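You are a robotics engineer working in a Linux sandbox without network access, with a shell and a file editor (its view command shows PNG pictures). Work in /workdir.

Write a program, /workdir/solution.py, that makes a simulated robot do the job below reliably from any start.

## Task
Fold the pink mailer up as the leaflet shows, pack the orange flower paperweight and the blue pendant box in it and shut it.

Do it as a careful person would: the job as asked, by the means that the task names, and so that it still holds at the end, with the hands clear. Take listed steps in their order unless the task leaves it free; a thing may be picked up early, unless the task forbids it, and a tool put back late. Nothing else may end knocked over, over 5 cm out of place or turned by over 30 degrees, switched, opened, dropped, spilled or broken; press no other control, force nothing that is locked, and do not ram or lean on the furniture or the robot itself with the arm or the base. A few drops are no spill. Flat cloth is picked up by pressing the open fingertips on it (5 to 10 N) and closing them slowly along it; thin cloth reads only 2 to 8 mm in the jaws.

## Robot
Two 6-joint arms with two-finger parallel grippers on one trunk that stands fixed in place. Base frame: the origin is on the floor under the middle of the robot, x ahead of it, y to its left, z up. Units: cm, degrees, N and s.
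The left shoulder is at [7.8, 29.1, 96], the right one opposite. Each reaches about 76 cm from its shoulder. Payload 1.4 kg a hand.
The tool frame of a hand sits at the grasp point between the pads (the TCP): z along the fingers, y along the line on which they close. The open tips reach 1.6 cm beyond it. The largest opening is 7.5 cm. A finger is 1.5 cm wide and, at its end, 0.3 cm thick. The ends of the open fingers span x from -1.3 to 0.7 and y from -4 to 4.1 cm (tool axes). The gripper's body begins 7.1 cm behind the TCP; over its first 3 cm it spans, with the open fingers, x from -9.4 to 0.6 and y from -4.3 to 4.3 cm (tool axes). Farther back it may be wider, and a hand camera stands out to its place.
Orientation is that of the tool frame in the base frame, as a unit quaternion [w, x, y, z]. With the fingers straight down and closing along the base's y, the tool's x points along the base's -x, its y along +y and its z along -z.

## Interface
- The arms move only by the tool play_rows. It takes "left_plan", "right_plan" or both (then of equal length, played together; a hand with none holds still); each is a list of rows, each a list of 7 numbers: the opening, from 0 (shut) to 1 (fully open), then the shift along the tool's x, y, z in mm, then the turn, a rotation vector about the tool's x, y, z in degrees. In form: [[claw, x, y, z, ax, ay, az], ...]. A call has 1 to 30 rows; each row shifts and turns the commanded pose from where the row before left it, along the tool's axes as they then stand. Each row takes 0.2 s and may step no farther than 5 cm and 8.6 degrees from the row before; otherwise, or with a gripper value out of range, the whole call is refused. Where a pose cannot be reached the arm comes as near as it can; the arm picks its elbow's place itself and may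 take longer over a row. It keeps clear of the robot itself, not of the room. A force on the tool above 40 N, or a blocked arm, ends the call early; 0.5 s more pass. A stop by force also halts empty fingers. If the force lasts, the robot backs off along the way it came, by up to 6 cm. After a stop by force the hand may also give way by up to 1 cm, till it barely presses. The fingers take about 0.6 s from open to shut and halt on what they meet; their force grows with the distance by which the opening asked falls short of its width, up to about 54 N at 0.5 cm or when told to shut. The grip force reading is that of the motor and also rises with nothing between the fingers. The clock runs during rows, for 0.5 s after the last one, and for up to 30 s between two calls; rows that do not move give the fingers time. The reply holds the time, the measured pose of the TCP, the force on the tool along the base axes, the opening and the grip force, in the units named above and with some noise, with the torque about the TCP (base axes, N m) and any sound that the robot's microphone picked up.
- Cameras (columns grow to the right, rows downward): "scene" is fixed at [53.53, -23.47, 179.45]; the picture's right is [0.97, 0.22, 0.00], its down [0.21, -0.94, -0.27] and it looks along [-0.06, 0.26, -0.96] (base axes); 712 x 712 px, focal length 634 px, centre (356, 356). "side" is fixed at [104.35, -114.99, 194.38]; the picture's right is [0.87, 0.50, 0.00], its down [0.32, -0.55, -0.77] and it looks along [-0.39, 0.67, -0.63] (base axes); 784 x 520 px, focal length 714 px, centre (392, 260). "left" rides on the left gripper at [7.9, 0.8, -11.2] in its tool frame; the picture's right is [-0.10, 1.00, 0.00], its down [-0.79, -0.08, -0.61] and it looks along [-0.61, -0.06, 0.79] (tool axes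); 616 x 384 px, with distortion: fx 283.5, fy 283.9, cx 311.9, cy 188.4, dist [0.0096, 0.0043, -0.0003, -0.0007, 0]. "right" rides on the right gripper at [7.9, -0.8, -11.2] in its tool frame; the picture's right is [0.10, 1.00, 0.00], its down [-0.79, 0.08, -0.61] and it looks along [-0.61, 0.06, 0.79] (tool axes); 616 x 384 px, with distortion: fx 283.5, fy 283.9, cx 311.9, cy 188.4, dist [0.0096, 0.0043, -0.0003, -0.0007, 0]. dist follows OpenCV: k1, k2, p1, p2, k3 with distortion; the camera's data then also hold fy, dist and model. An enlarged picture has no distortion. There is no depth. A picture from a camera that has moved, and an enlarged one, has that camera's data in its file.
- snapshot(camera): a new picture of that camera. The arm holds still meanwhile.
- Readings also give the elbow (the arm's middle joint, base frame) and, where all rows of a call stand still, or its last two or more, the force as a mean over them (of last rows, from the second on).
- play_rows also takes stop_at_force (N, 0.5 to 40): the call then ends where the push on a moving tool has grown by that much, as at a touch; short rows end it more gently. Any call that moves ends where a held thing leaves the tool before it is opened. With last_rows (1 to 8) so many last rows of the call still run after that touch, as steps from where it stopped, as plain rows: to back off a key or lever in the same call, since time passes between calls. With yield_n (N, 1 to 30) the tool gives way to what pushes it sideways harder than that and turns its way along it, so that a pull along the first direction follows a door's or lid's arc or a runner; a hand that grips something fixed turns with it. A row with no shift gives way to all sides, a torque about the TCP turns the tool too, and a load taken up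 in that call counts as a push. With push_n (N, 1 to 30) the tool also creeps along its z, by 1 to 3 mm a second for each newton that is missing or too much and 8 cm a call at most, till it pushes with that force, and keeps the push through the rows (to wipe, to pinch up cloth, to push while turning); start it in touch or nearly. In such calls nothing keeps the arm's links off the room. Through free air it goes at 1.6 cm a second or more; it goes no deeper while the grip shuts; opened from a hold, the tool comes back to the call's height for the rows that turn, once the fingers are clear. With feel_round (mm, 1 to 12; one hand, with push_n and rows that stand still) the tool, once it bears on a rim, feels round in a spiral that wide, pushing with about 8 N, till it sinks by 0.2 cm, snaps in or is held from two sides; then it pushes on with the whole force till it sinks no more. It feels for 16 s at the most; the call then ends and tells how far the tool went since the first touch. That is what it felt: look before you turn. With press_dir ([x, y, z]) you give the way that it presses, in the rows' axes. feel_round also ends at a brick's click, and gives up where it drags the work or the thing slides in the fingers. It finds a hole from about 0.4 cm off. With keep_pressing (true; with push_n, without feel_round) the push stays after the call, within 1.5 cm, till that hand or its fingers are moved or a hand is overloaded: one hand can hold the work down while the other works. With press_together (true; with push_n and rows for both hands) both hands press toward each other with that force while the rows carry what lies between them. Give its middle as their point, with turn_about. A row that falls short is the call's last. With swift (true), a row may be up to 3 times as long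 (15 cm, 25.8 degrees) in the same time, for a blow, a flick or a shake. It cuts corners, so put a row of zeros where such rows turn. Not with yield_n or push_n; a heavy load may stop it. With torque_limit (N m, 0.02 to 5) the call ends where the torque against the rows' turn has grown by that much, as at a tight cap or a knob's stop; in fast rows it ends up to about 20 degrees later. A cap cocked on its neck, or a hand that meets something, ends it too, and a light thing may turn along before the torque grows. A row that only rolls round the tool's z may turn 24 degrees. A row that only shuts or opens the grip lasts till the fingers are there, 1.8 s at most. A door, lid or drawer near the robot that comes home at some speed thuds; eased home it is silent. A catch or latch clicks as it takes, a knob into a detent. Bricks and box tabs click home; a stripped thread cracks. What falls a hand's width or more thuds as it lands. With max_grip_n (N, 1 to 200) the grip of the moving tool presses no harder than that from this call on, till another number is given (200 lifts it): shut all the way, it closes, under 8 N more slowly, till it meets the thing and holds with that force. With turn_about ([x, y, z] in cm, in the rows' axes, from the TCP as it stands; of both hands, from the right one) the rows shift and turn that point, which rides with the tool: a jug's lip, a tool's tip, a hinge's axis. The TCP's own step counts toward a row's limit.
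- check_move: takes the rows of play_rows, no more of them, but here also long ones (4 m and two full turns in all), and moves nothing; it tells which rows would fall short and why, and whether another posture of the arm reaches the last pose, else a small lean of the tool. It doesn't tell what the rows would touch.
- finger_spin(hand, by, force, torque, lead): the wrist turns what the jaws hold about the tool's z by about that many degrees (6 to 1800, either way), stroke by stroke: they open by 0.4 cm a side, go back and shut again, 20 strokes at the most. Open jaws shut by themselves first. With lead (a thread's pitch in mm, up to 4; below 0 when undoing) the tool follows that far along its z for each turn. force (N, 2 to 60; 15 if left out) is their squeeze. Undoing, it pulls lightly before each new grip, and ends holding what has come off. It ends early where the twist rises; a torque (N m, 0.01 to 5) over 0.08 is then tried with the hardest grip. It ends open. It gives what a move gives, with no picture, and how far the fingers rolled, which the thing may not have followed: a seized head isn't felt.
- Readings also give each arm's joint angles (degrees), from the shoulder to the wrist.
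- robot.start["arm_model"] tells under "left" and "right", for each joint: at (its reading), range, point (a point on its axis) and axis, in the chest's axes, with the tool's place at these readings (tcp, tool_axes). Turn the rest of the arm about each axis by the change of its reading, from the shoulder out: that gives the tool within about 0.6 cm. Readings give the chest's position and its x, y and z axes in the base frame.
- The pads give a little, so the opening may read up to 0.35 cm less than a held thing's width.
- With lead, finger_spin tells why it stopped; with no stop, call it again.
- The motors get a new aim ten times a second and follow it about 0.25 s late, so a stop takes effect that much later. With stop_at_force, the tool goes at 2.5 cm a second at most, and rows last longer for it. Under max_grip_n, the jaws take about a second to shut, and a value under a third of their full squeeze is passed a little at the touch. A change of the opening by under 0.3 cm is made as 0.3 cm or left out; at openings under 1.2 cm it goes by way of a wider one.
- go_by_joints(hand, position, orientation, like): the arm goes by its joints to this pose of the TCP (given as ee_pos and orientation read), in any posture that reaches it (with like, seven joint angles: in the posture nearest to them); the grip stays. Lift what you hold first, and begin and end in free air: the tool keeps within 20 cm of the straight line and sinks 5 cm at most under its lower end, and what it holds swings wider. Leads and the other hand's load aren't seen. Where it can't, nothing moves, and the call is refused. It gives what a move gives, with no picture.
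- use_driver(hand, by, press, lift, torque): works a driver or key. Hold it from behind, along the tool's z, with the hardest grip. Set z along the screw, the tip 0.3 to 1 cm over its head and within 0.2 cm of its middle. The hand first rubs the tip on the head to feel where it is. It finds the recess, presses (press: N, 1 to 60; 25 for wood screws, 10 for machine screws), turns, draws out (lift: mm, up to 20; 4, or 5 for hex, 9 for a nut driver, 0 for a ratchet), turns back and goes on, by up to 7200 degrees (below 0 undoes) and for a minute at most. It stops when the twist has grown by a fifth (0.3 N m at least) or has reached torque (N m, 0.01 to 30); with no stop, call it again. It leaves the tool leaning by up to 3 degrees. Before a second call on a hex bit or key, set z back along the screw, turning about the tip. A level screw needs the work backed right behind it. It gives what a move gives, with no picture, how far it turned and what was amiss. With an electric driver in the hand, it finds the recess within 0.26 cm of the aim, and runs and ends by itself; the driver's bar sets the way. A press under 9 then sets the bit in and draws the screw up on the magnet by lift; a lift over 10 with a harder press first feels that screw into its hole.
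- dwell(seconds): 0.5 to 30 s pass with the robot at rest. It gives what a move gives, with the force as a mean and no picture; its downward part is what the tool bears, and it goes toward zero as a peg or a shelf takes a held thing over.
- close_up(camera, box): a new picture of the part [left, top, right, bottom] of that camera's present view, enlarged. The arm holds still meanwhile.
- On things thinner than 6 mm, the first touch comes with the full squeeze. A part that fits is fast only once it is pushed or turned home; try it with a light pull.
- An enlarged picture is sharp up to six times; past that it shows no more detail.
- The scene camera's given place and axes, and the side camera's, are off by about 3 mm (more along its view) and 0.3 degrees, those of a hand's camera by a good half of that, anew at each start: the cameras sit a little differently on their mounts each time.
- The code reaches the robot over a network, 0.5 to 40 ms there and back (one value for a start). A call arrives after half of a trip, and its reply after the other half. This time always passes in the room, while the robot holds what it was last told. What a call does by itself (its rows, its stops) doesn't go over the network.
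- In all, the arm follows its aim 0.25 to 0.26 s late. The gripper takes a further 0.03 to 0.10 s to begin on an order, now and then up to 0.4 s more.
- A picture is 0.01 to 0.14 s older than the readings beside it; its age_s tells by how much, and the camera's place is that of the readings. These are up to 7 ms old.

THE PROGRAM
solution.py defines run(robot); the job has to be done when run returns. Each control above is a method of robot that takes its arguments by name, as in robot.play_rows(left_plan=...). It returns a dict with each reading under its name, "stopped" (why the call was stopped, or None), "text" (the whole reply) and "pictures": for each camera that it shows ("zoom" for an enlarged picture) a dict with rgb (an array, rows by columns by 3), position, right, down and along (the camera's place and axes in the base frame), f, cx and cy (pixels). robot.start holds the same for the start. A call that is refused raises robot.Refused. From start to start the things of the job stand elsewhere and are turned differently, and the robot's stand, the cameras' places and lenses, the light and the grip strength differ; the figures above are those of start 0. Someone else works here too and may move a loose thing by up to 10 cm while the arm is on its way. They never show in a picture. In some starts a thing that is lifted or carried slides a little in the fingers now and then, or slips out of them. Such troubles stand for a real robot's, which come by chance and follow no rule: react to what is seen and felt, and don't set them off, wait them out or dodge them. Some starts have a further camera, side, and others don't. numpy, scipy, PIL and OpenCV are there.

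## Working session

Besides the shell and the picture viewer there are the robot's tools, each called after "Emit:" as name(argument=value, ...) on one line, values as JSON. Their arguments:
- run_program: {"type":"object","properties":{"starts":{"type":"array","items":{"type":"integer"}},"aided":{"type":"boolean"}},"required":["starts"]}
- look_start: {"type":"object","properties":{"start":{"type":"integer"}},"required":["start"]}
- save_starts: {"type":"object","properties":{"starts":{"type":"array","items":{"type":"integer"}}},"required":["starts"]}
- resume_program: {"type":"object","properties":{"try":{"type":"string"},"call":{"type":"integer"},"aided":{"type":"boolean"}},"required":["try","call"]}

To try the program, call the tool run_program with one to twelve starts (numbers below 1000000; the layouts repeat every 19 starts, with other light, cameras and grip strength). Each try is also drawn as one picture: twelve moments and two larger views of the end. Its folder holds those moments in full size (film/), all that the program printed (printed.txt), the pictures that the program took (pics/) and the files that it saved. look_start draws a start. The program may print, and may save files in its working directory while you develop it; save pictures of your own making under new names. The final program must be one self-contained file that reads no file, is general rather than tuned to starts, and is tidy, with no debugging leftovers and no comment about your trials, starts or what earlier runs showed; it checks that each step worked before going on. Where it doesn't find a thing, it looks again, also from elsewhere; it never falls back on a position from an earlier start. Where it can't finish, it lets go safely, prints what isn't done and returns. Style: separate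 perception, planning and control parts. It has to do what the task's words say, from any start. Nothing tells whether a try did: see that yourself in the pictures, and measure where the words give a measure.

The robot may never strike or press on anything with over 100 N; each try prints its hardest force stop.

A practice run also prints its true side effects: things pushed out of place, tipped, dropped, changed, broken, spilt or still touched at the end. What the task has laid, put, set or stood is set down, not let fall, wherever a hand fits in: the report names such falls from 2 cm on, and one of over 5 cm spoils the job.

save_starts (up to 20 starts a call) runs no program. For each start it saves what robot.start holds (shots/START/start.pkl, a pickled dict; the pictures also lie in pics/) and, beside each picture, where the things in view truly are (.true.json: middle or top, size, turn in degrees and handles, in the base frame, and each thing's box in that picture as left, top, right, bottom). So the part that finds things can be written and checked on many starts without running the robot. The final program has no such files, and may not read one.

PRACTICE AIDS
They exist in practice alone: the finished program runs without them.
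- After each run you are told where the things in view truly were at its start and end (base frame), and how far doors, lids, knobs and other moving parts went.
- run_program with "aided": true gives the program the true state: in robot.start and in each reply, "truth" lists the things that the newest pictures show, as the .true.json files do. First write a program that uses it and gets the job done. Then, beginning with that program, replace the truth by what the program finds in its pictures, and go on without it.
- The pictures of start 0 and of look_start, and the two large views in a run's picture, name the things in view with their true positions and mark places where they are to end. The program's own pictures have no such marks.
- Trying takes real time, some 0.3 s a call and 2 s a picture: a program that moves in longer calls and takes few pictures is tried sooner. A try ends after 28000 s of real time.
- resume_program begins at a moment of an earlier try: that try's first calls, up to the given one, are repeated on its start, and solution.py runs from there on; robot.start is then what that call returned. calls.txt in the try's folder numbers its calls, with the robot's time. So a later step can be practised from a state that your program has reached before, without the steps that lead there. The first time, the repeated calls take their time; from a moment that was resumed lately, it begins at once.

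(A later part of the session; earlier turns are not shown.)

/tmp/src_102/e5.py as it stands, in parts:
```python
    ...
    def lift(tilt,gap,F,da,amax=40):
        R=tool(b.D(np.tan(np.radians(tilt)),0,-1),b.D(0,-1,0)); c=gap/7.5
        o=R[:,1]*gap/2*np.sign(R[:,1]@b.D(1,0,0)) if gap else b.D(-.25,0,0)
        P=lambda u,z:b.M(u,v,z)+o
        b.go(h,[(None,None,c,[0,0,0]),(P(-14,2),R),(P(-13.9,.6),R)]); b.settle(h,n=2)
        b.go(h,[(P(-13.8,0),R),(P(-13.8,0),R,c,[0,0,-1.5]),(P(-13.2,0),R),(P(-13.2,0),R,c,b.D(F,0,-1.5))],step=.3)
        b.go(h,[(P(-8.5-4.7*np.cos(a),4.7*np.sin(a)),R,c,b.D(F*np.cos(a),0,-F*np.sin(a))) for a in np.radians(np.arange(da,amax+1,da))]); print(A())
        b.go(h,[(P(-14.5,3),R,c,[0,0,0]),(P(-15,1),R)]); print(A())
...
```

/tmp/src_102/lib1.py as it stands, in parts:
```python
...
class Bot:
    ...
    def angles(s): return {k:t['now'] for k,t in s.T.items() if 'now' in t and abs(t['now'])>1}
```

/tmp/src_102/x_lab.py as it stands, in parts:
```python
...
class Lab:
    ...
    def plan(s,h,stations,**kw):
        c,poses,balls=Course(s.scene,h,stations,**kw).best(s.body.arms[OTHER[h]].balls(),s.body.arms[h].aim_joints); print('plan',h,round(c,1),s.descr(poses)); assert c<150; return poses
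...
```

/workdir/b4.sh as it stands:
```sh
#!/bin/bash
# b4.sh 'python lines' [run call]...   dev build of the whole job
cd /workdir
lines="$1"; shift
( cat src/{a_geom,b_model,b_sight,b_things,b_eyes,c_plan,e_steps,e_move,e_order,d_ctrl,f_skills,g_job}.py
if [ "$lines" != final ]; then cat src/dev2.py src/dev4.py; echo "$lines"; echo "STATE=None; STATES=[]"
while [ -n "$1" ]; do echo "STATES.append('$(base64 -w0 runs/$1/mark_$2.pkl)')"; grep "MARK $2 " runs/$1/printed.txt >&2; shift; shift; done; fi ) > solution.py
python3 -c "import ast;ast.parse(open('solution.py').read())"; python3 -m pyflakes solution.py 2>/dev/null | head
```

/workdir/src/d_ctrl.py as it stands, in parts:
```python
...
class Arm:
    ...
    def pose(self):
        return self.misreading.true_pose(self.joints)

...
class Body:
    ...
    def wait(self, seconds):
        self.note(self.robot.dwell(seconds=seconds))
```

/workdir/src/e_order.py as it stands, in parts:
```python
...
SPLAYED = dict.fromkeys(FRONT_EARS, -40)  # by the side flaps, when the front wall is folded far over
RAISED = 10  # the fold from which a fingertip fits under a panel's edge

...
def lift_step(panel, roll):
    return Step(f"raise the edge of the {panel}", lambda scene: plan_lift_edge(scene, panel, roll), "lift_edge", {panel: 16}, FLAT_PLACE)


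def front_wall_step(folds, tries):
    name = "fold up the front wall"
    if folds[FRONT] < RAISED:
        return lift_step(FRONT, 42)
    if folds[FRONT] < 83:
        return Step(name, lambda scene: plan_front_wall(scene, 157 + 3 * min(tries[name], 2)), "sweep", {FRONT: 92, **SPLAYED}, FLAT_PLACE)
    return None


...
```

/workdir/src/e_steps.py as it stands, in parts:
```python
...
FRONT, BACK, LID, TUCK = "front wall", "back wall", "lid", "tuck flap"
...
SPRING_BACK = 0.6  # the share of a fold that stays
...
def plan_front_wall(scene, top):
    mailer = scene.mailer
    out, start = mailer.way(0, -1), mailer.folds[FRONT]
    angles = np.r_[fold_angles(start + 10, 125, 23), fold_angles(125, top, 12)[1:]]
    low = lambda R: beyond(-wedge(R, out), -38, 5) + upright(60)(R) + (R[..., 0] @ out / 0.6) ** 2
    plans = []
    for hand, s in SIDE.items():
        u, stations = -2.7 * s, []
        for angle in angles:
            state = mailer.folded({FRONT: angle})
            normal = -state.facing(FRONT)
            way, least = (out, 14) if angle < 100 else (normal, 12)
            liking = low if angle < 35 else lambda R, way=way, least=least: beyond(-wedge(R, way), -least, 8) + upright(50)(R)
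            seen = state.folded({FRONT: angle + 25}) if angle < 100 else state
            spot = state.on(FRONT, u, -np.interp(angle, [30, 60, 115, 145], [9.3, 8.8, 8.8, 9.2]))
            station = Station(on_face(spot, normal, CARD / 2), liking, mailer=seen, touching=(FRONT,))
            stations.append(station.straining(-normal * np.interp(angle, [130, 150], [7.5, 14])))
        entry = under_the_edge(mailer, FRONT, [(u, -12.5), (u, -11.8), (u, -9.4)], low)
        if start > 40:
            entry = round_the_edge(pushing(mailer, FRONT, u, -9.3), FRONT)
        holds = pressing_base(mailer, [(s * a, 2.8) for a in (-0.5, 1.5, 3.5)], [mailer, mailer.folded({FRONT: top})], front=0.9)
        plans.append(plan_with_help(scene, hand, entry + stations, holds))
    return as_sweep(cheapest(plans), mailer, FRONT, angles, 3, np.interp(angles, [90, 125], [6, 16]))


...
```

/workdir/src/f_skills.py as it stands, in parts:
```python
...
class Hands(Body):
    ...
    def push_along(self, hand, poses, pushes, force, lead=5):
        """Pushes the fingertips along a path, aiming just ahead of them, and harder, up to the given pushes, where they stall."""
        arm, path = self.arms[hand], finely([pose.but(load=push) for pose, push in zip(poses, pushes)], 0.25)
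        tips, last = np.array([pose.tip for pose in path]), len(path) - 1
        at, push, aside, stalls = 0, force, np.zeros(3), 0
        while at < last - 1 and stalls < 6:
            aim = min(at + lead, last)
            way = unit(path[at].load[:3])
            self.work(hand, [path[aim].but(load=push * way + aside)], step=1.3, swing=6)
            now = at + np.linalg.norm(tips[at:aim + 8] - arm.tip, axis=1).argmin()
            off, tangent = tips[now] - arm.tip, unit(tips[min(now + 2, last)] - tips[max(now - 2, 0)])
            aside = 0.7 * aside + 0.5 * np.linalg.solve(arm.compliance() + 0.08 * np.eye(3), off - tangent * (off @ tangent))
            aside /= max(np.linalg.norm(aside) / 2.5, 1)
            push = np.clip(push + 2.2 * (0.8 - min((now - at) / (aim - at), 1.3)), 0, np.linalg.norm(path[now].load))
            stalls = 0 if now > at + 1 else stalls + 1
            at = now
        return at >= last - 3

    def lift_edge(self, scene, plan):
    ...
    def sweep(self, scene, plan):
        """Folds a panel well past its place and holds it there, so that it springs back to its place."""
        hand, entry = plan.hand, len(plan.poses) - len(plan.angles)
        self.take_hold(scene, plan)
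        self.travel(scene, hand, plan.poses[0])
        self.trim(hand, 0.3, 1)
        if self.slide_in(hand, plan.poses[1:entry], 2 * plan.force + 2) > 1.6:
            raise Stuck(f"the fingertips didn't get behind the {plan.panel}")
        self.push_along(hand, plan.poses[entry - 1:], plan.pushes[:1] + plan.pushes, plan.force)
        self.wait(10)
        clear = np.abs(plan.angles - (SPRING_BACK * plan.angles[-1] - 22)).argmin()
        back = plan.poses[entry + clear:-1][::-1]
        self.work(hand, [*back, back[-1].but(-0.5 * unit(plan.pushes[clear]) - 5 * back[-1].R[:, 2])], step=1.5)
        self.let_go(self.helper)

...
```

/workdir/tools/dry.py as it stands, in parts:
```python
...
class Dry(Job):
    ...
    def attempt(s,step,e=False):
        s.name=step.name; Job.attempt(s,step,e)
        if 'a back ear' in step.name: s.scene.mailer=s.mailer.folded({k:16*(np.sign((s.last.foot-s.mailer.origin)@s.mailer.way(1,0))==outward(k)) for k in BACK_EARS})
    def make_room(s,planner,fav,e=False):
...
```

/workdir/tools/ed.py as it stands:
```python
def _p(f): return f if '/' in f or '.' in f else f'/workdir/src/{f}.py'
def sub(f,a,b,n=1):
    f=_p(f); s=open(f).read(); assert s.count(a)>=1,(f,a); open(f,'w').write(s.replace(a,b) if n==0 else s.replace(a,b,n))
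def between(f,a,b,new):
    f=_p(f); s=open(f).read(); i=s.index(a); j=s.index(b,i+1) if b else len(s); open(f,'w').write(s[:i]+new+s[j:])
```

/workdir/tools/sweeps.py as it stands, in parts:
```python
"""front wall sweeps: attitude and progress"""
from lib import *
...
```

```bash
cd /workdir && for r in $(ls runs | grep -E '^(103|097|094)_'); do echo "$r: $(python3 tools/brief.py $r | grep -E 'lift front wall|^front wall|^\[' | head -4 | sed -E 's/ERR \[[^]]*\]//; s/@[0-9]+//; s/#[0-9]+//; s/[LR]FE=-?[0-9]+//g; s/front wall/FW/' | tr '\n' ';' | cut -c1-210)"; done; grep -n push_along src/[a-g]_*.py
```

```text
094_start47: lift FW  [l14] => 41.3,21.3,-86 FW=4 ;lift FW  [l13] => 41.5,21.2,-86 FW=22 ;FW  [r27] => 41.5,21.2,-86 FW=95   ;[l22] => 40.6,20.2,-88   RWT-40 RIW+22 LWT-11 ;
094_start49: lift FW  [l0] => 31.3,11.7,-20 FW=12 ;FW  [r6] !!the fingertips didn't get behind the front wall => 31.6,11.5,-20 FW=9 ;lift FW  [l0] => 31.7,12.2,-19 FW=25 ;FW  [r5] => 31.7,12.1,-19 FW=94   ;
094_start50: lift FW  [l1] => 32.6,11.0,-56 FW=20 ;FW  mv [ 30 9 -38] (drag8.1) => 30.8,9.7,-44 ;[r18] !!the fingertips didn't get behind the FW => 31.1,8.5,-42 FW=16 ;FW  [r17] !!the fingertips didn't get behind the front 
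094_start51: lift FW  [l1] => 36.8,19.9,-64 FW=9 ;lift FW  [l1] => 37.0,20.0,-64 FW=26 ;FW  [r19] => 37.1,20.0,-64 FW=87   ;[l16] => 36.8,14.2,-79 LBE=8 ;
094_start52: lift FW  mv [ 30 18 -46] (drag9.3) => 29.4,16.7,-43 ;[l2] => 30.5,18.0,-44 FW=19 ;FW  [r21] => 31.1,17.7,-44 FW=87   ;[l40] => 29.7,25.2,-85 RBE=17 ;
094_start53: lift FW  [l0] => 30.8,14.3,-19 FW=18 ;FW  [r10] !!the fingertips didn't get behind the front wall => 31.4,13.7,-19 ;FW  [r10] => 31.6,13.7,-19 FW=41 ;FW  mv [ 24 15 -30] (drag9.7) => 25.2,14.7,-27   LFE+56 ;
094_start54: lift FW  [l11] => 26.8,10.3,-46   LFE+8 ;lift FW  [l12] => 27.2,10.6,-45 FW=20  ;FW  mv [ 38 9 -78] (drag9.3) => 37.0,9.4,-69   ;[r28] => 38.6,8.7,-75 FW=91    ;
094_start55: lift FW  [l0] => 38.3,11.3,-7 FW=19 ;FW  [r6] => 38.9,10.9,-7 FW=96   ;[l28] => 33.6,10.1,-69 RBE=18 ;[l4] => 42.7,11.0,-106 FW=86  ;
094_start56: lift FW  mv [ 40 15 -78] (drag6.5) => 41.9,21.4,-99 ;[l5] => 39.7,15.1,-80 ;lift FW  [l4] <120 ['stopped in row 1 (left hand): the force on the tool passed its limit at 40 N (the readings are from afte> !!an ar
094_start62: lift FW  [l4] <81 ['stopped in row 1 (left hand): the force on the tool passed its limit at 40 N (the readings are from after> !!an arm was stopped by what it met => 32.0,17.9,-128 ;lift FW  [l8] => 32.7,17.2,-
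094_start64: lift FW  mv [ 40 18 -78] (drag6.2) => 41.2,18.6,-83 ;[l7] => 41.4,18.7,-83 FW=19 ;FW  [r23] => 41.4,18.7,-83 FW=88   ;[r26] <430 ['heard: click']> => 42.8,21.0,-78 FW=88 BW=90 RBE=90 RIW=101 ROW=90 RWT=78  RWT+
097_start57: lift FW  [l0] => 39.4,13.9,-58 FW=20 ;FW  [r16] => 39.5,13.9,-58 FW=91   ;[l3] => 44.3,16.6,-98 FW=86  ;[r35] <424 ['heard: click']> => 40.1,23.9,-69 BW=87 RIW=99 ROW=90 RWT=80  RWT+8 ;
097_start58: lift FW  [l1] => 38.1,5.9,-64 FW=17 ;FW  [r20] => 39.8,6.7,-60 ;FW  [r12] <111 ['stopped in row 6 (right hand): the force on the tool passed its limit at 45 N (the readings are from aft> !!an arm was stopped by
097_start59: lift FW  [l0] => 32.5,16.8,-15 FW=16 ;FW  [r5] => 33.2,16.5,-15 FW=90   ;[l24] => 31.8,16.0,-77 RBE=17 ;[l10] => 41.0,16.8,-82  ;
097_start60: 
097_start61: lift FW  [l1] => 32.6,10.4,-63 ;lift FW  [l0] => 33.0,10.6,-63 FW=21 ;FW  mv [ 40 21 -94] (drag6.1) => 32.1,15.6,-81 ;[r44] => 38.7,20.3,-92 FW=95    ;
097_start63: lift FW  [r8] => 39.1,16.0,-102 FW=19  ;FW  [l28] => 39.2,16.0,-102 FW=92    ;[r4] => 42.1,17.0,-82   ;[r37] <391 ['right short: row 4 (row 4: the arm would meet the other arm; short by 0.4 cm and 3.0 degrees)'
097_start65: lift FW  [l3] => 33.0,13.4,-72 FW=15 ;FW  mv [ 38 9 -70] (drag6.1) => 37.0,9.8,-70 ;[r26] => 39.4,10.4,-67 ;FW  [r15] => 41.2,11.1,-65 ;
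097_start67: lift FW  mv [ 28 15 -62] (drag11.7) => 29.0,2.7,-50   ;[l10] => 29.2,14.1,-60 FW=7  ;lift FW  [l10] => 29.2,14.3,-60 FW=25  ;FW  mv [ 28 6 -46] (drag9.1) => 28.7,7.9,-50   ;
097_start69: lift FW  [l1] => 32.5,11.0,-56 FW=19 ;FW  mv [ 28 12 -46] (drag8.7) => 30.1,11.5,-50 ;[r44] => 30.9,12.2,-46 ;FW  mv [ 32 9 -46] (drag7.6) => 31.9,9.7,-46 ;
097_start72: lift FW  [l0] => 30.8,14.1,-18 FW=18 ;FW  [r10] => 31.2,13.9,-18 FW=94   ;[l41] => 29.2,14.4,-92 LBE=18 ;[l5] => 38.7,17.4,-69 LIW=21 ;
097_start74: lift FW  [l0] => 38.4,10.6,-7 FW=13 ;FW  [r5] => 39.1,10.2,-6 FW=88   ;[l30] => 33.7,10.0,-69 RBE=16 ;[l2] => 37.8,11.3,-77 LIW=21 ;
097_start75: lift FW  mv [ 40 15 -78] (drag6.5) => 42.2,21.5,-100 ;[l5] <96 ['stopped in row 1 (left hand): the force on the tool passed its limit at 40 N (the readings are from after> !!an arm was stopped by what it met =>
103_start60: lift FW  [l1] => 41.8,17.9,-62 FW=11 ;lift FW  [l2] => 42.1,17.8,-62 FW=28 ;FW  [r11] => 42.2,17.7,-62 FW=94   ;[r23] => 42.5,14.2,-82 BW=36 RBE=89 ;
103_start76: lift FW  [l0] => 39.0,13.6,-58 FW=13 ;FW  [r18] => 40.6,14.8,-53 FW=19 ;FW  [r7] => 40.7,14.8,-53 FW=95   ;[l34] => 37.7,11.8,-78 LBE=18 ;
103_start77: lift FW  [l1] => 38.1,6.0,-64 FW=13  ;FW  [r22] => 40.1,7.1,-58   ;FW  [r12] => 40.3,7.0,-58 FW=66  ;FW  mv [ 38 12 -78] (shift0.9) => 38.7,11.4,-78   ;
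103_start79: lift FW  [l1] => 41.6,18.1,-63 FW=10 ;lift FW  [l2] => 41.8,18.1,-63 FW=28 ;FW  [r11] => 42.1,18.0,-62 FW=95   ;[l28] => 39.8,14.7,-85 LBE=18 ;
103_start81: lift FW  [l4] <81 ['stopped in row 1 (left hand): the force on the tool passed its limit at 41 N (the readings are from after> !!an arm was stopped by what it met => 32.3,18.1,-127 ;lift FW  [l6] => 32.8,17.3,-
103_start83: lift FW  mv [ 40 18 -78] (drag6.2) => 41.4,18.6,-84 ;[l6] => 40.8,17.9,-80 FW=19 ;FW  mv [ 42 18 -62] (drag6.4) => 42.3,18.0,-67 ;[r11] => 42.4,18.0,-67 FW=88   ;
103_start84: lift FW  [l3] => 32.8,13.3,-72 FW=13 ;lift FW  [l3] => 33.2,13.4,-72 FW=29 ;FW  mv [ 38 9 -70] (drag6.1) => 36.7,10.3,-70 ;[r35] => 36.7,10.2,-70 FW=95   ;
src/f_skills.py:133:    def push_along(self, hand, poses, pushes, force, lead=5):
src/f_skills.py:179:        self.push_along(hand, plan.poses[entry - 1:], plan.pushes[:1] + plan.pushes, plan.force)
```

```bash
cd /workdir && ./py 100 <<'EOF'
from ed import *
sub('e_order','''    name = "fold up the front wall"
    if folds[FRONT] < RAISED:
        return lift_step(FRONT, 42)
''','''    name, lift = "fold up the front wall", lift_step(FRONT, 42)
    if folds[FRONT] < (WELL_RAISED if tries[lift.name] < min(2 + tries[name], 5) else RAISED):
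        return lift
''')
sub('e_order','''RAISED = 10  # the fold from which a fingertip fits under a panel's edge''','''RAISED, WELL_RAISED = 10, 21  # the folds from which a fingertip fits under a panel's edge, barely and with ease''')
sub('e_steps','liking = low if angle < 35 else','liking = low if angle < 50 else')
sub('e_steps','np.interp(angle, [30, 60, 115, 145], [9.3, 8.8, 8.8, 9.2])','np.interp(angle, [45, 80, 115, 145], [9.25, 8.8, 8.8, 9.2])')
sub('f_skills','''0, np.linalg.norm(path[now].load))
            stalls = 0 if now > at + 1 else stalls + 1
            at = now
        return at >= last - 3
''','''0, max(np.linalg.norm(path[now].load), 6 + stalls))
            stalls = 0 if now > at + 1 else stalls + 1
            at = now
''')
sub('f_skills','''        self.wait(10)
        clear = np.abs(plan.angles - (SPRING_BACK * plan.angles[-1] - 22)).argmin()
        back = plan.poses[entry + clear:-1][::-1]
''','''        self.wait(10)
        reached = np.argmin([np.linalg.norm(pose.tip - self.arms[hand].tip) for pose in plan.poses[entry:]])
        clear = np.abs(plan.angles - (SPRING_BACK * plan.angles[reached] - 22)).argmin()
        back = plan.poses[entry + clear:entry + max(reached, clear + 1)][::-1]
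''')
EOF
./b4.sh 'UNTIL=0' && python3 tools/off2.py 9 | tail -2; sed -i "s/if 'a back ear' in step.name/if 'edge of the front' in step.name: s.scene.mailer=s.mailer.folded({FRONT:25})\n        if 'a back ear' in step.name/" tools/dry.py; (time NOPACK=1 timeout 500 python3 tools/dry.py 9 8 2 12) 2>&1 | grep real; for n in 9 8 2 12; do head -5 /tmp/dry_$n.txt; grep -E "STUCK|CANNOT|Error|END" /tmp/dry_$n.txt; done; cat /tmp/lines.py
```

```text
cpu 16.1
real	1m29.284s
  raise the edge of the front wall left 15  cpu 0
  fold up the front wall right 20  cpu 3
  raise the edge of a back ear left 29  cpu 2
  fold up the back wall left 29  cpu 0
  raise the edge of the left inner wall left 3  cpu 0
END 9 cpu 22
  raise the edge of the front wall left 5  cpu 0
   moved [ 32.41  13.86 -72.6 ] -> [ 38.   9. -70.] goal [ 38   9 -70]
  fold up the front wall right 24  cpu 19
  raise the edge of a back ear left 35  cpu 2
  fold up the back wall right 35  cpu 1
END 8 cpu 51
  raise the edge of the front wall left 0  cpu 0
  fold up the front wall right 4  cpu 2
   moved [ 32.61  17.43 -14.29] -> [ 34.  18. -78.] goal [ 34  18 -78]
  raise the edge of a back ear left 28  cpu 7
  fold up the back wall left 28  cpu 1
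END 2 cpu 27
  raise the edge of the front wall left 2  cpu 0
   moved [ 32.42  11.41 -56.67] -> [ 32.   9. -54.] goal [ 32   9 -54]
  fold up the front wall right 38  cpu 14
   moved [ 32.   9. -54.] -> [ 32.   9. -78.] goal [ 32   9 -78]
  raise the edge of a back ear left 24  cpu 6
END 12 cpu 39
_att=DevJob.attempt
def _attempt(s,step,e=False):
    global TRACE
    TRACE=('sweep',) if s.at==2 else ('shut_lid',) if s.at==8 else ()
    s.cnt=getattr(s,'cnt',Counter()); s.cnt[step.name]+=1
    _att(s,step,e)
    if getattr(s.hands,'short',0) and s.at==5 or s.cnt[step.name]>=4: raise Enough
DevJob.attempt=_attempt
_play=Body.play
def _pl(s,*a,**k):
    try: return _play(s,*a,**k)
    except Stuck as e:
        if 'short' in str(e): s.short=1; print('SHORT at',s.robot.n)
        raise
Body.play=_pl
```

```bash
cd /workdir && ./b4.sh 'pass' && python3 tools/off2.py 9 | tail -1 && rm -rf /tmp/src_104 && cp -r src /tmp/src_104 && grep -c . solution.py && free -m | head -2
```

```text
cpu 69.2
2361
               total        used        free      shared  buff/cache   available
Mem:            3984         386        3485          13         361        3597
```

Emit:
run_program(starts=[88,89,90,91,92,93,94,95,96,97,98,99], aided=true)

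```text
start 88: the program ran to its end; ended at 1529 s after 805 calls; force stops 1, the hardest at 43 N; side effects: none; picture: runs/104_start88/film.png
truly, at the start (base frame, cm): pink mailer middle [32.3, 10.8, 74.1], turned -57.0 degrees; orange flower paperweight middle [54.6, -11.0, 76.2], turned -41.0 degrees; pink mailer inside top [32.6, 11.1, 74.3], turned -57.0 degrees; blue pendant box middle [61.6, -3.1, 76.1], turned -36.0 degrees; pink mailer left outer wall middle [25.9, 20.4, 74.1], turned to -0.0 degrees (shut 90.0, open 0.0); pink mailer left wall top middle [24.3, 22.9, 74.1], turned to -0.0 degrees (shut 90.0, open 0.0); pink mailer left back ear middle [32.7, 24.0, 74.1], turned to 0.0 degrees (shut 90.0, open 0.0); pink mailer left front ear middle [19.9, 15.6, 74.1], turned to -0.0 degrees (shut 90.0, open 0.0); pink mailer left inner wall middle [22.7, 25.3, 74.1], turned to -0.0 degrees (shut 90.0, open 0.0); pink mailer back wall middle [38.8, 15.1, 74.1], turned to -0.0 degrees (shut 90.0, open 0.0); pink mailer front wall middle [25.8, 6.6, 74.1], turned to 0.0 degrees (shut 90.0, open 0.0); pink mailer left lid wing middle [39.9, 27.4, 74.1], turned to 0.0 degrees (shut 90.0, open 0.0); pink mailer lid middle [45.1, 19.3, 74.1], turned to -0.0 degrees (shut 90.0, open 0.0); pink mailer right outer wall middle [38.6, 1.2, 74.1], turned to -0.0 degrees (shut 90.0, open 0.0); pink mailer right back ear middle [44.6, 6.1, 74.1], turned to 0.0 degrees (shut 90.0, open 0.0); pink mailer right front ear middle [31.8, -2.3, 74.1], turned to -0.0 degrees (shut 90.0, open 0.0)
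truly, at the end (base frame, cm): pink mailer middle [39.5, 11.9, 74.1], turned -87.0 degrees; orange flower paperweight middle [39.6, 8.1, 75.4], turned -28.0 degrees; pink mailer inside top [39.9, 11.9, 74.3], turned -87.0 degrees; blue pendant box middle [39.0, 14.8, 75.3], turned -86.0 degrees; pink mailer left wall top middle [39.1, 20.4, 79.5], turned to 81.1 degrees (shut 90.0, open 0.0); pink mailer left front ear middle [36.1, 20.3, 76.7], turned to 89.4 degrees (shut 90.0, open 0.0); pink mailer left outer wall middle [39.0, 20.8, 76.8], turned to 89.5 degrees (shut 90.0, open 0.0); pink mailer left lid wing middle [39.2, 19.6, 77.3], turned to 90.8 degrees (shut 90.0, open 0.0); pink mailer left inner wall middle [39.1, 20.0, 77.0], turned to 98.0 degrees (shut 90.0, open 0.0); pink mailer left back ear middle [41.9, 20.6, 76.6], turned to 89.5 degrees (shut 90.0, open 0.0); mailer leaflet middle [52.2, 44.5, 87.3], turned -52.0 degrees; pink mailer lid middle [39.5, 11.9, 79.2], turned to 91.3 degrees (shut 90.0, open 0.0); pink mailer front wall middle [34.3, 11.6, 76.8], turned to 89.3 degrees (shut 90.0, open 0.0); pink mailer tuck flap middle [34.6, 11.7, 76.7], turned to 88.2 degrees (shut 90.0, open 0.0); pink mailer back wall middle [44.6, 12.2, 76.8], turned to 91.2 degrees (shut 90.0, open 0.0); pink mailer right wall top middle [39.9, 3.4, 79.5], turned to 81.9 degrees (shut 90.0, open 0.0)
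truly, parts that move: pink mailer left outer wall turns from 90 (shut) to 0 (open) degrees: -0 at the start, -0.1 to 90.7 on the way, 89.5 at the end; pink mailer left wall top turns from 90 (shut) to 0 (open) degrees: -0 at the start, -0.1 to 93.9 on the way, 81.1 at the end; pink mailer left back ear turns from 90 (shut) to 0 (open) degrees: 0 at the start, 0 to 155.2 on the way, 89.5 at the end; pink mailer left front ear turns from 90 (shut) to 0 (open) degrees: -0 at the start, -38.6 to 159.8 on the way, 89.4 at the end; pink mailer left inner wall turns from 90 (shut) to 0 (open) degrees: -0 at the start, -0 to 106.8 on the way, 98 at the end; pink mailer back wall turns from 90 (shut) to 0 (open) degrees: -0 at the start, -0.1 to 91.5 on the way, 91.2 at the end; pink mailer front wall turns from 90 (shut) to 0 (open) degrees: 0 at the start, 0 to 149.2 on the way, 89.3 at the end; pink mailer left lid wing turns from 90 (shut) to 0 (open) degrees: 0 at the start, -1.4 to 152.4 on the way, 90.8 at the end
E=89 ROW=90 RWT=82 RIW=97 RLW=62 LFE=89 LBE=89 LOW=90 LWT=81 LIW=98 LLW=91 | err [-0.15  0.01 -0.79] RWT=7 LWT=10
MARK 695  stage 7 t 0 real 2364
STEP fold in the right lid wing call 695
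  plan right 14
   in_place [-0.01  0.01  0.17] 0.94 139
LOOK [ 39.3   12.45 -80.82] FW=91 BW=91 L=-2 TF=1 RFE=90 RBE=90 ROW=91 RWT=89 RIW=99 RLW=89 LFE=88 LBE=91 LOW=90 LWT=91 LIW=99 LLW=92 cpu 1.7
TRUE [ 39.4  12.4 -81. ] FW=91 BW=90 RFE=89 RBE=89 ROW=90 RWT=82 RIW=97 RLW=89 LFE=89 LBE=89 LOW=90 LWT=81 LIW=98 LLW=91 | err [-0.1   0.05  0.18] RWT=7 LWT=10
MARK 720  stage 7 t 0 real 2468
STAGE tuck the lid in
STEP bend the tuck flap call 720
  plan right 26
   in_place [ 0.01  0.   -0.02] 0.93 199
LOOK [ 39.53  12.61 -82.02] FW=91 BW=91 L=-2 TF=46 RFE=90 RBE=90 ROW=91 RWT=89 RIW=99 RLW=87 LFE=88 LBE=91 LOW=90 LWT=91 LIW=99 LLW=92 cpu 1.7
TRUE [ 39.7  12.6 -82. ] FW=91 BW=90 L=-1 TF=46 RFE=89 RBE=89 ROW=90 RWT=82 RIW=97 RLW=86 LFE=89 LBE=89 LOW=90 LWT=81 LIW=98 LLW=91 | err [-0.17  0.01 -0.02] RWT=7 LWT=10
MARK 743  stage 8 t 0 real 2574
STEP fold in the tuck flap call 743
  plan left 1
   in_place [0.01 0.   0.1 ] 0.94 279
LOOK [ 39.49  12.14 -81.95] FW=91 BW=91 TF=84 RFE=90 RBE=90 ROW=91 RWT=89 RIW=99 RLW=87 LFE=88 LBE=91 LOW=90 LWT=91 LIW=99 LLW=92 cpu 1.7
TRUE [ 39.6  12.1 -82. ] FW=91 BW=90 TF=81 RFE=89 RBE=89 ROW=90 RWT=82 RIW=97 RLW=86 LFE=90 LBE=89 LOW=90 LWT=81 LIW=98 LLW=91 | err [-0.11  0.04  0.05] RWT=7 LWT=10
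MARK 759  stage 8 t 0 real 2624
STEP tip the lid call 759
  plan left 8
   in_place [0.01 0.01 0.12] 0.95 216
TEXT 769 ['stopped in row 28 (left hand): the held thing left the tool; the commanded pose is now the measured one']
LOOK [ 39.05  11.96 -86.42] FW=91 BW=91 L=25 TF=84 RFE=90 RBE=90 ROW=91 RWT=89 RIW=99 RLW=88 LFE=88 LBE=91 LOW=90 LWT=91 LIW=99 LLW=93 cpu 5.6
TRUE [ 39.2  11.9 -86. ] FW=91 BW=90 L=26 TF=82 RFE=89 RBE=89 ROW=90 RWT=82 RIW=97 RLW=88 LFE=90 LBE=89 LOW=90 LWT=81 LIW=98 LLW=91 | err [-0.15  0.06 -0.42] RWT=7 LWT=10
MARK 778  stage 8 t 0 real 2695
STEP shut the lid call 778
  plan left 0
   in_place [ 0.    0.02 -0.06] 0.93 72
LOOK [ 39.32  11.99 -87.31] FW=90 BW=92 L=90 TF=85 RFE=90 RBE=90 ROW=91 RWT=89 RIW=99 RLW=71 LFE=112 LBE=91 LOW=90 LWT=91 LIW=99 LLW=65 cpu 14.4
TRUE [ 39.5  11.9 -87. ] FW=89 BW=91 L=91 TF=88 RFE=89 RBE=89 ROW=90 RWT=82 RIW=97 RLW=89 LFE=89 LBE=90 LOW=90 LWT=81 LIW=98 LLW=91 | err [-0.18  0.09 -0.31] TF=-3 RWT=7 RLW=-18 LFE=22 LWT=10 LLW=-26
MARK 805  stage 8 t 0 real 2785

start 89: the program ran to its end; ended at 1562 s after 840 calls; force stops 1, the hardest at 40 N; side effects: none; picture: runs/104_start89/film.png
truly, at the start (base frame, cm): pink mailer middle [37.1, 20.0, 74.1], turned -64.0 degrees; orange flower paperweight middle [38.8, -13.4, 76.2], turned -178.0 degrees; pink mailer inside top [37.5, 20.1, 74.3], turned -64.0 degrees; blue pendant box middle [39.1, -23.9, 76.1], turned -173.0 degrees; purple gift board middle [38.9, -19.4, 74.5], turned -178.0 degrees; pink mailer front wall middle [30.1, 16.6, 74.1], turned to 0.0 degrees (shut 90.0, open 0.0); pink mailer right front ear middle [34.9, 7.0, 74.1], turned to -0.0 degrees (shut 90.0, open 0.0); pink mailer right inner wall middle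 [44.7, 4.3, 74.1], turned to -0.0 degrees (shut 90.0, open 0.0); pink mailer right wall top middle [43.4, 6.9, 74.1], turned to -0.0 degrees (shut 90.0, open 0.0); pink mailer right outer wall middle [42.1, 9.6, 74.1], turned to -0.0 degrees (shut 90.0, open 0.0); pink mailer left front ear middle [25.6, 26.3, 74.1], turned to -0.0 degrees (shut 90.0, open 0.0); pink mailer left outer wall middle [32.1, 30.3, 74.1], turned to -0.0 degrees (shut 90.0, open 0.0); pink mailer back wall middle [44.2, 23.3, 74.1], turned to -0.0 degrees (shut 90.0, open 0.0); pink mailer right back ear middle [48.7, 13.6, 74.1], turned to 0.0 degrees (shut 90.0, open 0.0); pink mailer left wall top middle [30.8, 33.0, 74.1], turned to -0.0 degrees (shut 90.0, open 0.0); pink mailer left back ear middle [39.4, 32.9, 74.1], turned to 0.0 degrees (shut 90.0, open 0.0)
truly, at the end (base frame, cm): pink mailer middle [46.4, 10.4, 74.1], turned -79.0 degrees; orange flower paperweight middle [47.2, 7.4, 75.4], turned -96.0 degrees; pink mailer inside top [46.8, 10.4, 74.3], turned -79.0 degrees; blue pendant box middle [46.2, 13.6, 75.3], turned -75.0 degrees; pink mailer left wall top middle [44.7, 18.7, 79.5], turned to 80.7 degrees (shut 90.0, open 0.0); purple gift board middle [38.9, -19.4, 74.5], turned -178.0 degrees; pink mailer left front ear middle [41.9, 18.1, 76.7], turned to 89.4 degrees (shut 90.0, open 0.0); pink mailer left outer wall middle [44.7, 19.0, 76.8], turned to 89.5 degrees (shut 90.0, open 0.0); pink mailer left lid wing middle [45.0, 18.0, 77.3], turned to 88.9 degrees (shut 90.0, open 0.0); pink mailer left inner wall middle [44.8, 18.4, 77.0], turned to 98.4 degrees (shut 90.0, open 0.0); pink mailer left back ear middle [47.6, 19.3, 76.6], turned to 89.5 degrees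 (shut 90.0, open 0.0); pink mailer lid middle [46.5, 10.4, 79.2], turned to 91.5 degrees (shut 90.0, open 0.0); pink mailer front wall middle [41.3, 9.4, 76.8], turned to 89.3 degrees (shut 90.0, open 0.0); pink mailer tuck flap middle [41.6, 9.4, 76.7], turned to 88.0 degrees (shut 90.0, open 0.0); pink mailer back wall middle [51.4, 11.4, 76.8], turned to 91.2 degrees (shut 90.0, open 0.0); pink mailer right wall top middle [48.1, 2.0, 79.5], turned to 80.5 degrees (shut 90.0, open 0.0)
truly, parts that move: pink mailer front wall turns from 90 (shut) to 0 (open) degrees: 0 at the start, 0 to 159.1 on the way, 89.3 at the end; pink mailer right front ear turns from 90 (shut) to 0 (open) degrees: -0 at the start, -72.6 to 152 on the way, 89.4 at the end; pink mailer right inner wall turns from 90 (shut) to 0 (open) degrees: -0 at the start, -0 to 108.3 on the way, 98.6 at the end; pink mailer right wall top turns from 90 (shut) to 0 (open) degrees: -0 at the start, -0.3 to 97.4 on the way, 80.5 at the end; pink mailer right outer wall turns from 90 (shut) to 0 (open) degrees: -0 at the start, -0 to 90.6 on the way, 89.6 at the end; pink mailer left front ear turns from 90 (shut) to 0 (open) degrees: -0 at the start, -72.6 to 151.7 on the way, 89.4 at the end; pink mailer left outer wall turns from 90 (shut) to 0 (open) degrees: -0 at the start, -0.4 to 90.7 on the way, 89.5 at the end; pink mailer back wall turns from 90 (shut) to 0 (open) degrees: -0 at the start, -0.1 to 91.6 on the way, 91.2 at the end
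-0.    0.01 -0.05] 0.86 160
LOOK [ 43.88  11.62 -80.07] FW=91 BW=91 L=-2 RFE=88 RBE=88 ROW=89 RWT=88 RIW=100 RLW=92 LFE=82 LBE=82 LOW=90 LWT=87 LIW=103 LLW=82 cpu 3.9
TRUE [ 44.6  11.6 -80. ] FW=90 BW=90 RFE=89 RBE=89 ROW=90 RWT=80 RIW=99 RLW=90 LFE=89 LBE=89 LOW=90 LWT=81 LIW=98 LLW=83 | err [-0.72  0.02 -0.07] RWT=8 LFE=-8 LBE=-7 LWT=7 LIW=4
MARK 751  stage 8 t 0 real 2534
  plan right 16
   in_place [ 0.    0.01 -0.07] 0.89 160
TEXT 763 ['the left forearm leant on something, up to 7 N']
LOOK [ 44.28  11.59 -79.58] FW=91 BW=91 TF=48 RFE=88 RBE=88 ROW=90 RWT=88 RIW=100 RLW=92 LFE=82 LBE=82 LOW=89 LWT=88 LIW=103 LLW=82 cpu 5.1
TRUE [ 45.   11.6 -80. ] FW=90 BW=90 L=1 TF=48 RFE=90 RBE=89 ROW=90 RWT=80 RIW=99 RLW=90 LFE=89 LBE=89 LOW=90 LWT=81 LIW=98 LLW=83 | err [-0.72 -0.01  0.42] RWT=8 LFE=-8 LBE=-7 LWT=7 LIW=4
MARK 774  stage 8 t 0 real 2660
STEP fold in the tuck flap call 774
  plan left 2
   in_place [-0.01  0.03 -0.08] 0.84 63
LOOK [ 44.28  11.07 -80.26] FW=91 BW=91 TF=83 RFE=88 RBE=88 ROW=90 RWT=88 RIW=100 RLW=92 LFE=81 LBE=84 LOW=90 LWT=88 LIW=103 LLW=83 cpu 5.0
TRUE [ 45.   11.1 -80. ] FW=90 BW=90 L=1 TF=81 RFE=90 RBE=89 ROW=90 RWT=80 RIW=99 RLW=90 LFE=89 LBE=89 LOW=90 LWT=81 LIW=98 LLW=83 | err [-0.72 -0.03 -0.26] RWT=8 LFE=-8 LBE=-5 LWT=7 LIW=4
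MARK 790  stage 8 t 0 real 2718
STEP tip the lid call 790
  plan left 11
   in_place [ 0.01  0.01 -0.04] 0.87 58
LOOK [ 44.12  10.44 -80.55] FW=92 BW=92 L=29 TF=83 RFE=80 RBE=88 ROW=89 RWT=88 RIW=100 RLW=91 LFE=88 LBE=84 LOW=90 LWT=88 LIW=103 LLW=89 cpu 11.0
TRUE [ 44.9  10.4 -80. ] FW=91 BW=91 L=30 TF=81 RFE=90 RBE=90 ROW=90 RWT=80 RIW=99 RLW=90 LFE=90 LBE=90 LOW=90 LWT=81 LIW=98 LLW=88 | err [-0.78  0.04 -0.55] RFE=-10 RWT=8 LBE=-6 LWT=7 LIW=4
MARK 806  stage 8 t 0 real 2792
STEP shut the lid call 806
  plan left 0
   in_place [-0.    0.01 -0.04] 0.90 85
TEXT 830 ['stopped in row 5 (left hand): the force on the tool passed its limit at 40 N (the readings are from after the stop); the commanded pose is now the measured one']
Trying to shut the lid: an arm was stopped by what it met
LOOK [ 45.64  10.36 -78.89] FW=90 BW=92 L=89 TF=102 RFE=82 RBE=88 ROW=90 RWT=88 RIW=100 RLW=75 LFE=88 LBE=84 LOW=89 LWT=88 LIW=103 LLW=64 cpu 7.0
TRUE [ 46.4  10.4 -79. ] FW=89 BW=91 L=92 TF=88 RFE=89 RBE=90 ROW=90 RWT=80 RIW=99 RLW=90 LFE=89 LBE=90 LOW=90 LWT=81 LIW=98 LLW=89 | err [-0.76 -0.04  0.11] TF=14 RFE=-7 RWT=8 RLW=-16 LBE=-6 LWT=7 LIW=5 LLW=-25
MARK 840  stage 8 t 0 real 2864

start 90: the program ran to its end; ended at 948 s after 361 calls; force stops 0; side effects: none; picture: runs/104_start90/film.png
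truly, at the start (base frame, cm): pink mailer middle [22.6, 9.7, 74.1], turned -50.0 degrees; orange flower paperweight middle [57.6, 11.7, 76.2], turned 161.0 degrees; pink mailer inside top [22.9, 10.0, 74.3], turned -50.0 degrees; blue pendant box middle [54.2, 1.8, 76.1], turned 166.0 degrees; pink mailer left lid wing middle [28.4, 27.0, 74.1], turned to 0.0 degrees (shut 90.0, open 0.0); pink mailer lid middle [34.4, 19.6, 74.1], turned to -0.0 degrees (shut 90.0, open 0.0); pink mailer left back ear middle [21.6, 22.9, 74.1], turned to 0.0 degrees (shut 90.0, open 0.0); pink mailer tuck flap middle [40.0, 24.2, 74.1], turned to -0.0 degrees (shut 90.0, open 0.0); pink mailer back wall middle [28.6, 14.7, 74.1], turned to -0.0 degrees (shut 90.0, open 0.0); pink mailer left outer wall middle [15.2, 18.6, 74.1], turned to -0.0 degrees (shut 90.0, open 0.0); pink mailer right lid wing middle [40.6, 12.2, 74.1], turned to 0.0 degrees (shut 90.0, open 0.0); pink mailer left wall top middle [13.3, 20.9, 74.1], turned to -0.0 degrees (shut 90.0, open 0.0); pink mailer left inner wall middle [11.5, 23.1, 74.1], turned to 0.0 degrees (shut 90.0, open 0.0); pink mailer right back ear middle [35.3, 6.4, 74.1], turned to 0.0 degrees (shut 90.0, open 0.0); pink mailer left front ear middle [9.8, 13.1, 74.1], turned to -0.0 degrees (shut 90.0, open 0.0); pink mailer right outer wall middle [29.9, 0.9, 74.1], turned to -0.0 degrees (shut 90.0, open 0.0)
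truly, at the end (base frame, cm): pink mailer middle [36.4, 11.4, 74.2], turned -86.0 degrees; orange flower paperweight middle [57.6, 11.7, 76.2], turned 161.0 degrees; pink mailer inside top [36.8, 11.5, 74.3], turned -86.0 degrees; blue pendant box middle [54.2, 1.8, 76.1], turned 166.0 degrees; pink mailer left front ear middle [29.4, 21.4, 76.7], turned to -31.7 degrees (shut 90.0, open 0.0); pink mailer left inner wall middle [35.3, 28.6, 75.1], turned to 20.6 degrees (shut 90.0, open 0.0); pink mailer left lid wing middle [48.3, 21.8, 81.4], turned to 0.1 degrees (shut 90.0, open 0.0); pink mailer left wall top middle [35.5, 25.9, 74.2], turned to -0.1 degrees (shut 90.0, open 0.0); pink mailer left outer wall middle [35.6, 22.9, 74.2], turned to 0.0 degrees (shut 90.0, open 0.0); pink mailer left back ear middle [42.6, 22.6, 75.9], turned to 0.7 degrees (shut 90.0, open 0.0); pink mailer front wall middle [31.3, 11.1, 76.8], turned to 90.6 degrees (shut 90.0, open 0.0); pink mailer tuck flap middle [54.0, 12.5, 86.5], turned to 0.0 degrees (shut 90.0, open 0.0); pink mailer lid middle [48.8, 12.2, 81.4], turned to -0.2 degrees (shut 90.0, open 0.0); pink mailer back wall middle [43.4, 11.9, 76.0], turned to 44.6 degrees (shut 90.0, open 0.0); mailer leaflet middle [60.3, 42.7, 87.3], turned -56.0 degrees; pink mailer right inner wall middle [37.4, -5.9, 74.2], turned to 0.0 degrees (shut 90.0, open 0.0)
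truly, parts that move: pink mailer left lid wing turns from 90 (shut) to 0 (open) degrees: 0 at the start, 0 to 0.1 on the way, 0.1 at the end; pink mailer lid turns from 90 (shut) to 0 (open) degrees: -0 at the start, -0.2 to 0.3 on the way, -0.2 at the end; pink mailer left back ear turns from 90 (shut) to 0 (open) degrees: 0 at the start, -0.3 to 0.7 on the way, 0.7 at the end; pink mailer tuck flap turns from 90 (shut) to 0 (open) degrees: -0 at the start, -0 to -0 on the way, 0 at the end; pink mailer back wall turns from 90 (shut) to 0 (open) degrees: -0 at the start, -0.5 to 87.4 on the way, 44.6 at the end; pink mailer left outer wall turns from 90 (shut) to 0 (open) degrees: -0 at the start, -0.4 to 2.9 on the way, 0 at the end; pink mailer right lid wing turns from 90 (shut) to 0 (open) degrees: 0 at the start, 0 to 0.5 on the way, 0.5 at the end; pink mailer left wall top turns from 90 (shut) to 0 (open) degrees: -0 at the start, -0.1 to 0.7 on the way, -0.1 at the end
err [-0.6  -0.07 -0.57] 
MARK 349  stage 4 t 0 real 1540
STEP raise the edge of the right inner wall call 349
   find_place [  45.88    4.81 -116.77] cpu 12.0
  move to [  45.88    4.81 -116.77]
   plan_move (array([ 40.37,   9.3 , -95.26]), 'left', np.float64(643.6), [array([-17.  ,  -0.  ,   0.53]), array([17.  ,  0.  ,  0.49])]) cpu 8.8
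   find_place [  45.88    4.81 -116.77] cpu 12.1
  move to [  45.88    4.81 -116.77]
   plan_move (array([ 40.37,   9.3 , -95.26]), 'left', np.float64(643.6), [array([-17.  ,  -0.  ,   0.53]), array([17.  ,  0.  ,  0.49])]) cpu 9.0
Trying to raise the edge of the right inner wall: the arms can't get at it
LOOK [ 35.8   11.33 -86.56] FW=90 BW=46 L=-2 TF=1 RFE=-28 RBE=31 LFE=-32 LWT=-1 LIW=22 cpu 2.5
TRUE [ 36.4  11.4 -86. ] FW=91 BW=45 RFE=-29 RBE=31 LFE=-32 LIW=21 | err [-0.6  -0.07 -0.56] 
MARK 353  stage 4 t 0 real 1608
STEP raise the edge of the right inner wall call 353
   find_place [  45.87    4.81 -116.77] cpu 12.1
  move to [  45.87    4.81 -116.77]
   plan_move (array([ 42.64,   8.28, -99.61]), 'left', np.float64(649.9), [array([-17.  ,  -0.  ,   0.53]), array([17.  ,  0.  ,  0.49])]) cpu 8.9
   find_place [  45.87    4.81 -116.77] cpu 11.6
  move to [  45.87    4.81 -116.77]
   plan_move (array([ 42.64,   8.28, -99.61]), 'left', np.float64(649.9), [array([-17.  ,  -0.  ,   0.53]), array([17.  ,  0.  ,  0.49])]) cpu 9.0
Trying to raise the edge of the right inner wall: the arms can't get at it
LOOK [ 35.8   11.33 -86.56] FW=90 BW=46 L=-2 TF=1 RFE=-28 RBE=31 LFE=-32 LIW=22 cpu 3.1
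TRUE [ 36.4  11.4 -86. ] FW=91 BW=45 RFE=-29 RBE=31 LFE=-32 LIW=21 | err [-0.6  -0.07 -0.56] 
MARK 357  stage 4 t 0 real 1679
STEP raise the edge of the right inner wall call 357
   find_place [ 46.06  12.97 -31.79] cpu 12.3
  move to [ 46.06  12.97 -31.79]
   plan_move (array([ 38.24,  11.82, -78.98]), 'left', np.float64(275.0), [array([-3.  , -5.13,  3.3 ])]) cpu 8.6
   find_place [ 46.06  12.97 -31.79] cpu 11.3
  move to [ 46.06  12.97 -31.79]
   plan_move (array([ 38.24,  11.82, -78.98]), 'left', np.float64(275.0), [array([-3.  , -5.13,  3.3 ])]) cpu 8.3
Trying to raise the edge of the right inner wall: the arms can't get at it
LOOK [ 35.82  11.33 -86.56] FW=90 BW=46 L=-2 TF=1 RFE=-28 RBE=31 LFE=-32 LIW=22 cpu 2.7
TRUE [ 36.4  11.4 -86. ] FW=91 BW=45 RFE=-29 RBE=31 LFE=-32 LIW=21 | err [-0.58 -0.07 -0.56] 
MARK 361  stage 4 t 0 real 1746
STUCK failed to raise the edge of the right inner wall

start 91: the program ran to its end; ended at 1639 s after 803 calls; force stops 0; side effects: none; picture: runs/104_start91/film.png
truly, at the start (base frame, cm): pink mailer middle [30.5, 13.3, 74.1], turned -18.0 degrees; orange flower paperweight middle [49.9, -14.7, 76.2], turned 39.0 degrees; pink mailer inside top [30.6, 13.7, 74.3], turned -18.0 degrees; blue pendant box middle [43.3, -6.6, 76.1], turned 44.0 degrees; pink mailer back wall middle [32.9, 20.7, 74.1], turned to -0.0 degrees (shut 90.0, open 0.0); pink mailer right back ear middle [43.1, 17.3, 74.1], turned to 0.0 degrees (shut 90.0, open 0.0); pink mailer right outer wall middle [41.4, 9.8, 74.1], turned to -0.0 degrees (shut 90.0, open 0.0); pink mailer lid middle [35.2, 28.0, 74.1], turned to -0.0 degrees (shut 90.0, open 0.0); pink mailer right lid wing middle [44.4, 25.1, 74.1], turned to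 0.0 degrees (shut 90.0, open 0.0); pink mailer right wall top middle [44.3, 8.9, 74.1], turned to -0.0 degrees (shut 90.0, open 0.0); pink mailer front wall middle [28.1, 5.9, 74.1], turned to 0.0 degrees (shut 90.0, open 0.0); pink mailer left back ear middle [22.6, 23.9, 74.1], turned to 0.0 degrees (shut 90.0, open 0.0); pink mailer right inner wall middle [47.1, 8.0, 74.1], turned to -0.0 degrees (shut 90.0, open 0.0); pink mailer right front ear middle [38.4, 2.7, 74.1], turned to -0.0 degrees (shut 90.0, open 0.0); pink mailer left outer wall middle [19.5, 16.8, 74.1], turned to -0.0 degrees (shut 90.0, open 0.0); pink mailer left lid wing middle [26.1, 31.0, 74.1], turned to 0.0 degrees (shut 90.0, open 0.0)
truly, at the end (base frame, cm): pink mailer middle [43.0, 12.6, 74.1], turned -84.0 degrees; orange flower paperweight middle [43.9, 9.0, 75.4], turned 118.0 degrees; pink mailer inside top [43.4, 12.7, 74.3], turned -84.0 degrees; blue pendant box middle [43.0, 16.1, 75.3], turned 93.0 degrees; pink mailer left wall top middle [42.1, 21.1, 79.5], turned to 81.7 degrees (shut 90.0, open 0.0); pink mailer left front ear middle [39.2, 20.8, 76.7], turned to 89.4 degrees (shut 90.0, open 0.0); pink mailer left outer wall middle [42.1, 21.4, 76.8], turned to 89.5 degrees (shut 90.0, open 0.0); pink mailer left lid wing middle [42.3, 20.3, 77.4], turned to 90.6 degrees (shut 90.0, open 0.0); pink mailer left inner wall middle [42.2, 20.7, 77.0], turned to 97.5 degrees (shut 90.0, open 0.0); pink mailer left back ear middle [45.0, 21.4, 76.6], turned to 89.5 degrees (shut 90.0, open 0.0); mailer leaflet middle [56.2, 37.8, 87.3], turned -60.0 degrees; pink mailer lid middle [43.1, 12.6, 79.3], turned to 90.6 degrees (shut 90.0, open 0.0); pink mailer tuck flap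 middle [38.2, 12.1, 76.8], turned to 88.9 degrees (shut 90.0, open 0.0); pink mailer front wall middle [37.9, 12.1, 76.8], turned to 89.3 degrees (shut 90.0, open 0.0); pink mailer back wall middle [48.1, 13.2, 76.8], turned to 91.1 degrees (shut 90.0, open 0.0); pink mailer right wall top middle [43.9, 4.2, 79.5], turned to 81.6 degrees (shut 90.0, open 0.0)
truly, parts that move: pink mailer back wall turns from 90 (shut) to 0 (open) degrees: -0 at the start, -0.1 to 91.5 on the way, 91.1 at the end; pink mailer right back ear turns from 90 (shut) to 0 (open) degrees: 0 at the start, 0 to 153.8 on the way, 89.4 at the end; pink mailer right outer wall turns from 90 (shut) to 0 (open) degrees: -0 at the start, -0.1 to 90.6 on the way, 89.5 at the end; pink mailer lid turns from 90 (shut) to 0 (open) degrees: -0 at the start, -1.7 to 91.3 on the way, 90.6 at the end; pink mailer right lid wing turns from 90 (shut) to 0 (open) degrees: 0 at the start, -1.5 to 153.7 on the way, 91.5 at the end; pink mailer right wall top turns from 90 (shut) to 0 (open) degrees: -0 at the start, -0 to 98.2 on the way, 81.6 at the end; pink mailer front wall turns from 90 (shut) to 0 (open) degrees: 0 at the start, 0 to 159 on the way, 89.3 at the end; pink mailer left back ear turns from 90 (shut) to 0 (open) degrees: 0 at the start, 0 to 153.4 on the way, 89.5 at the end
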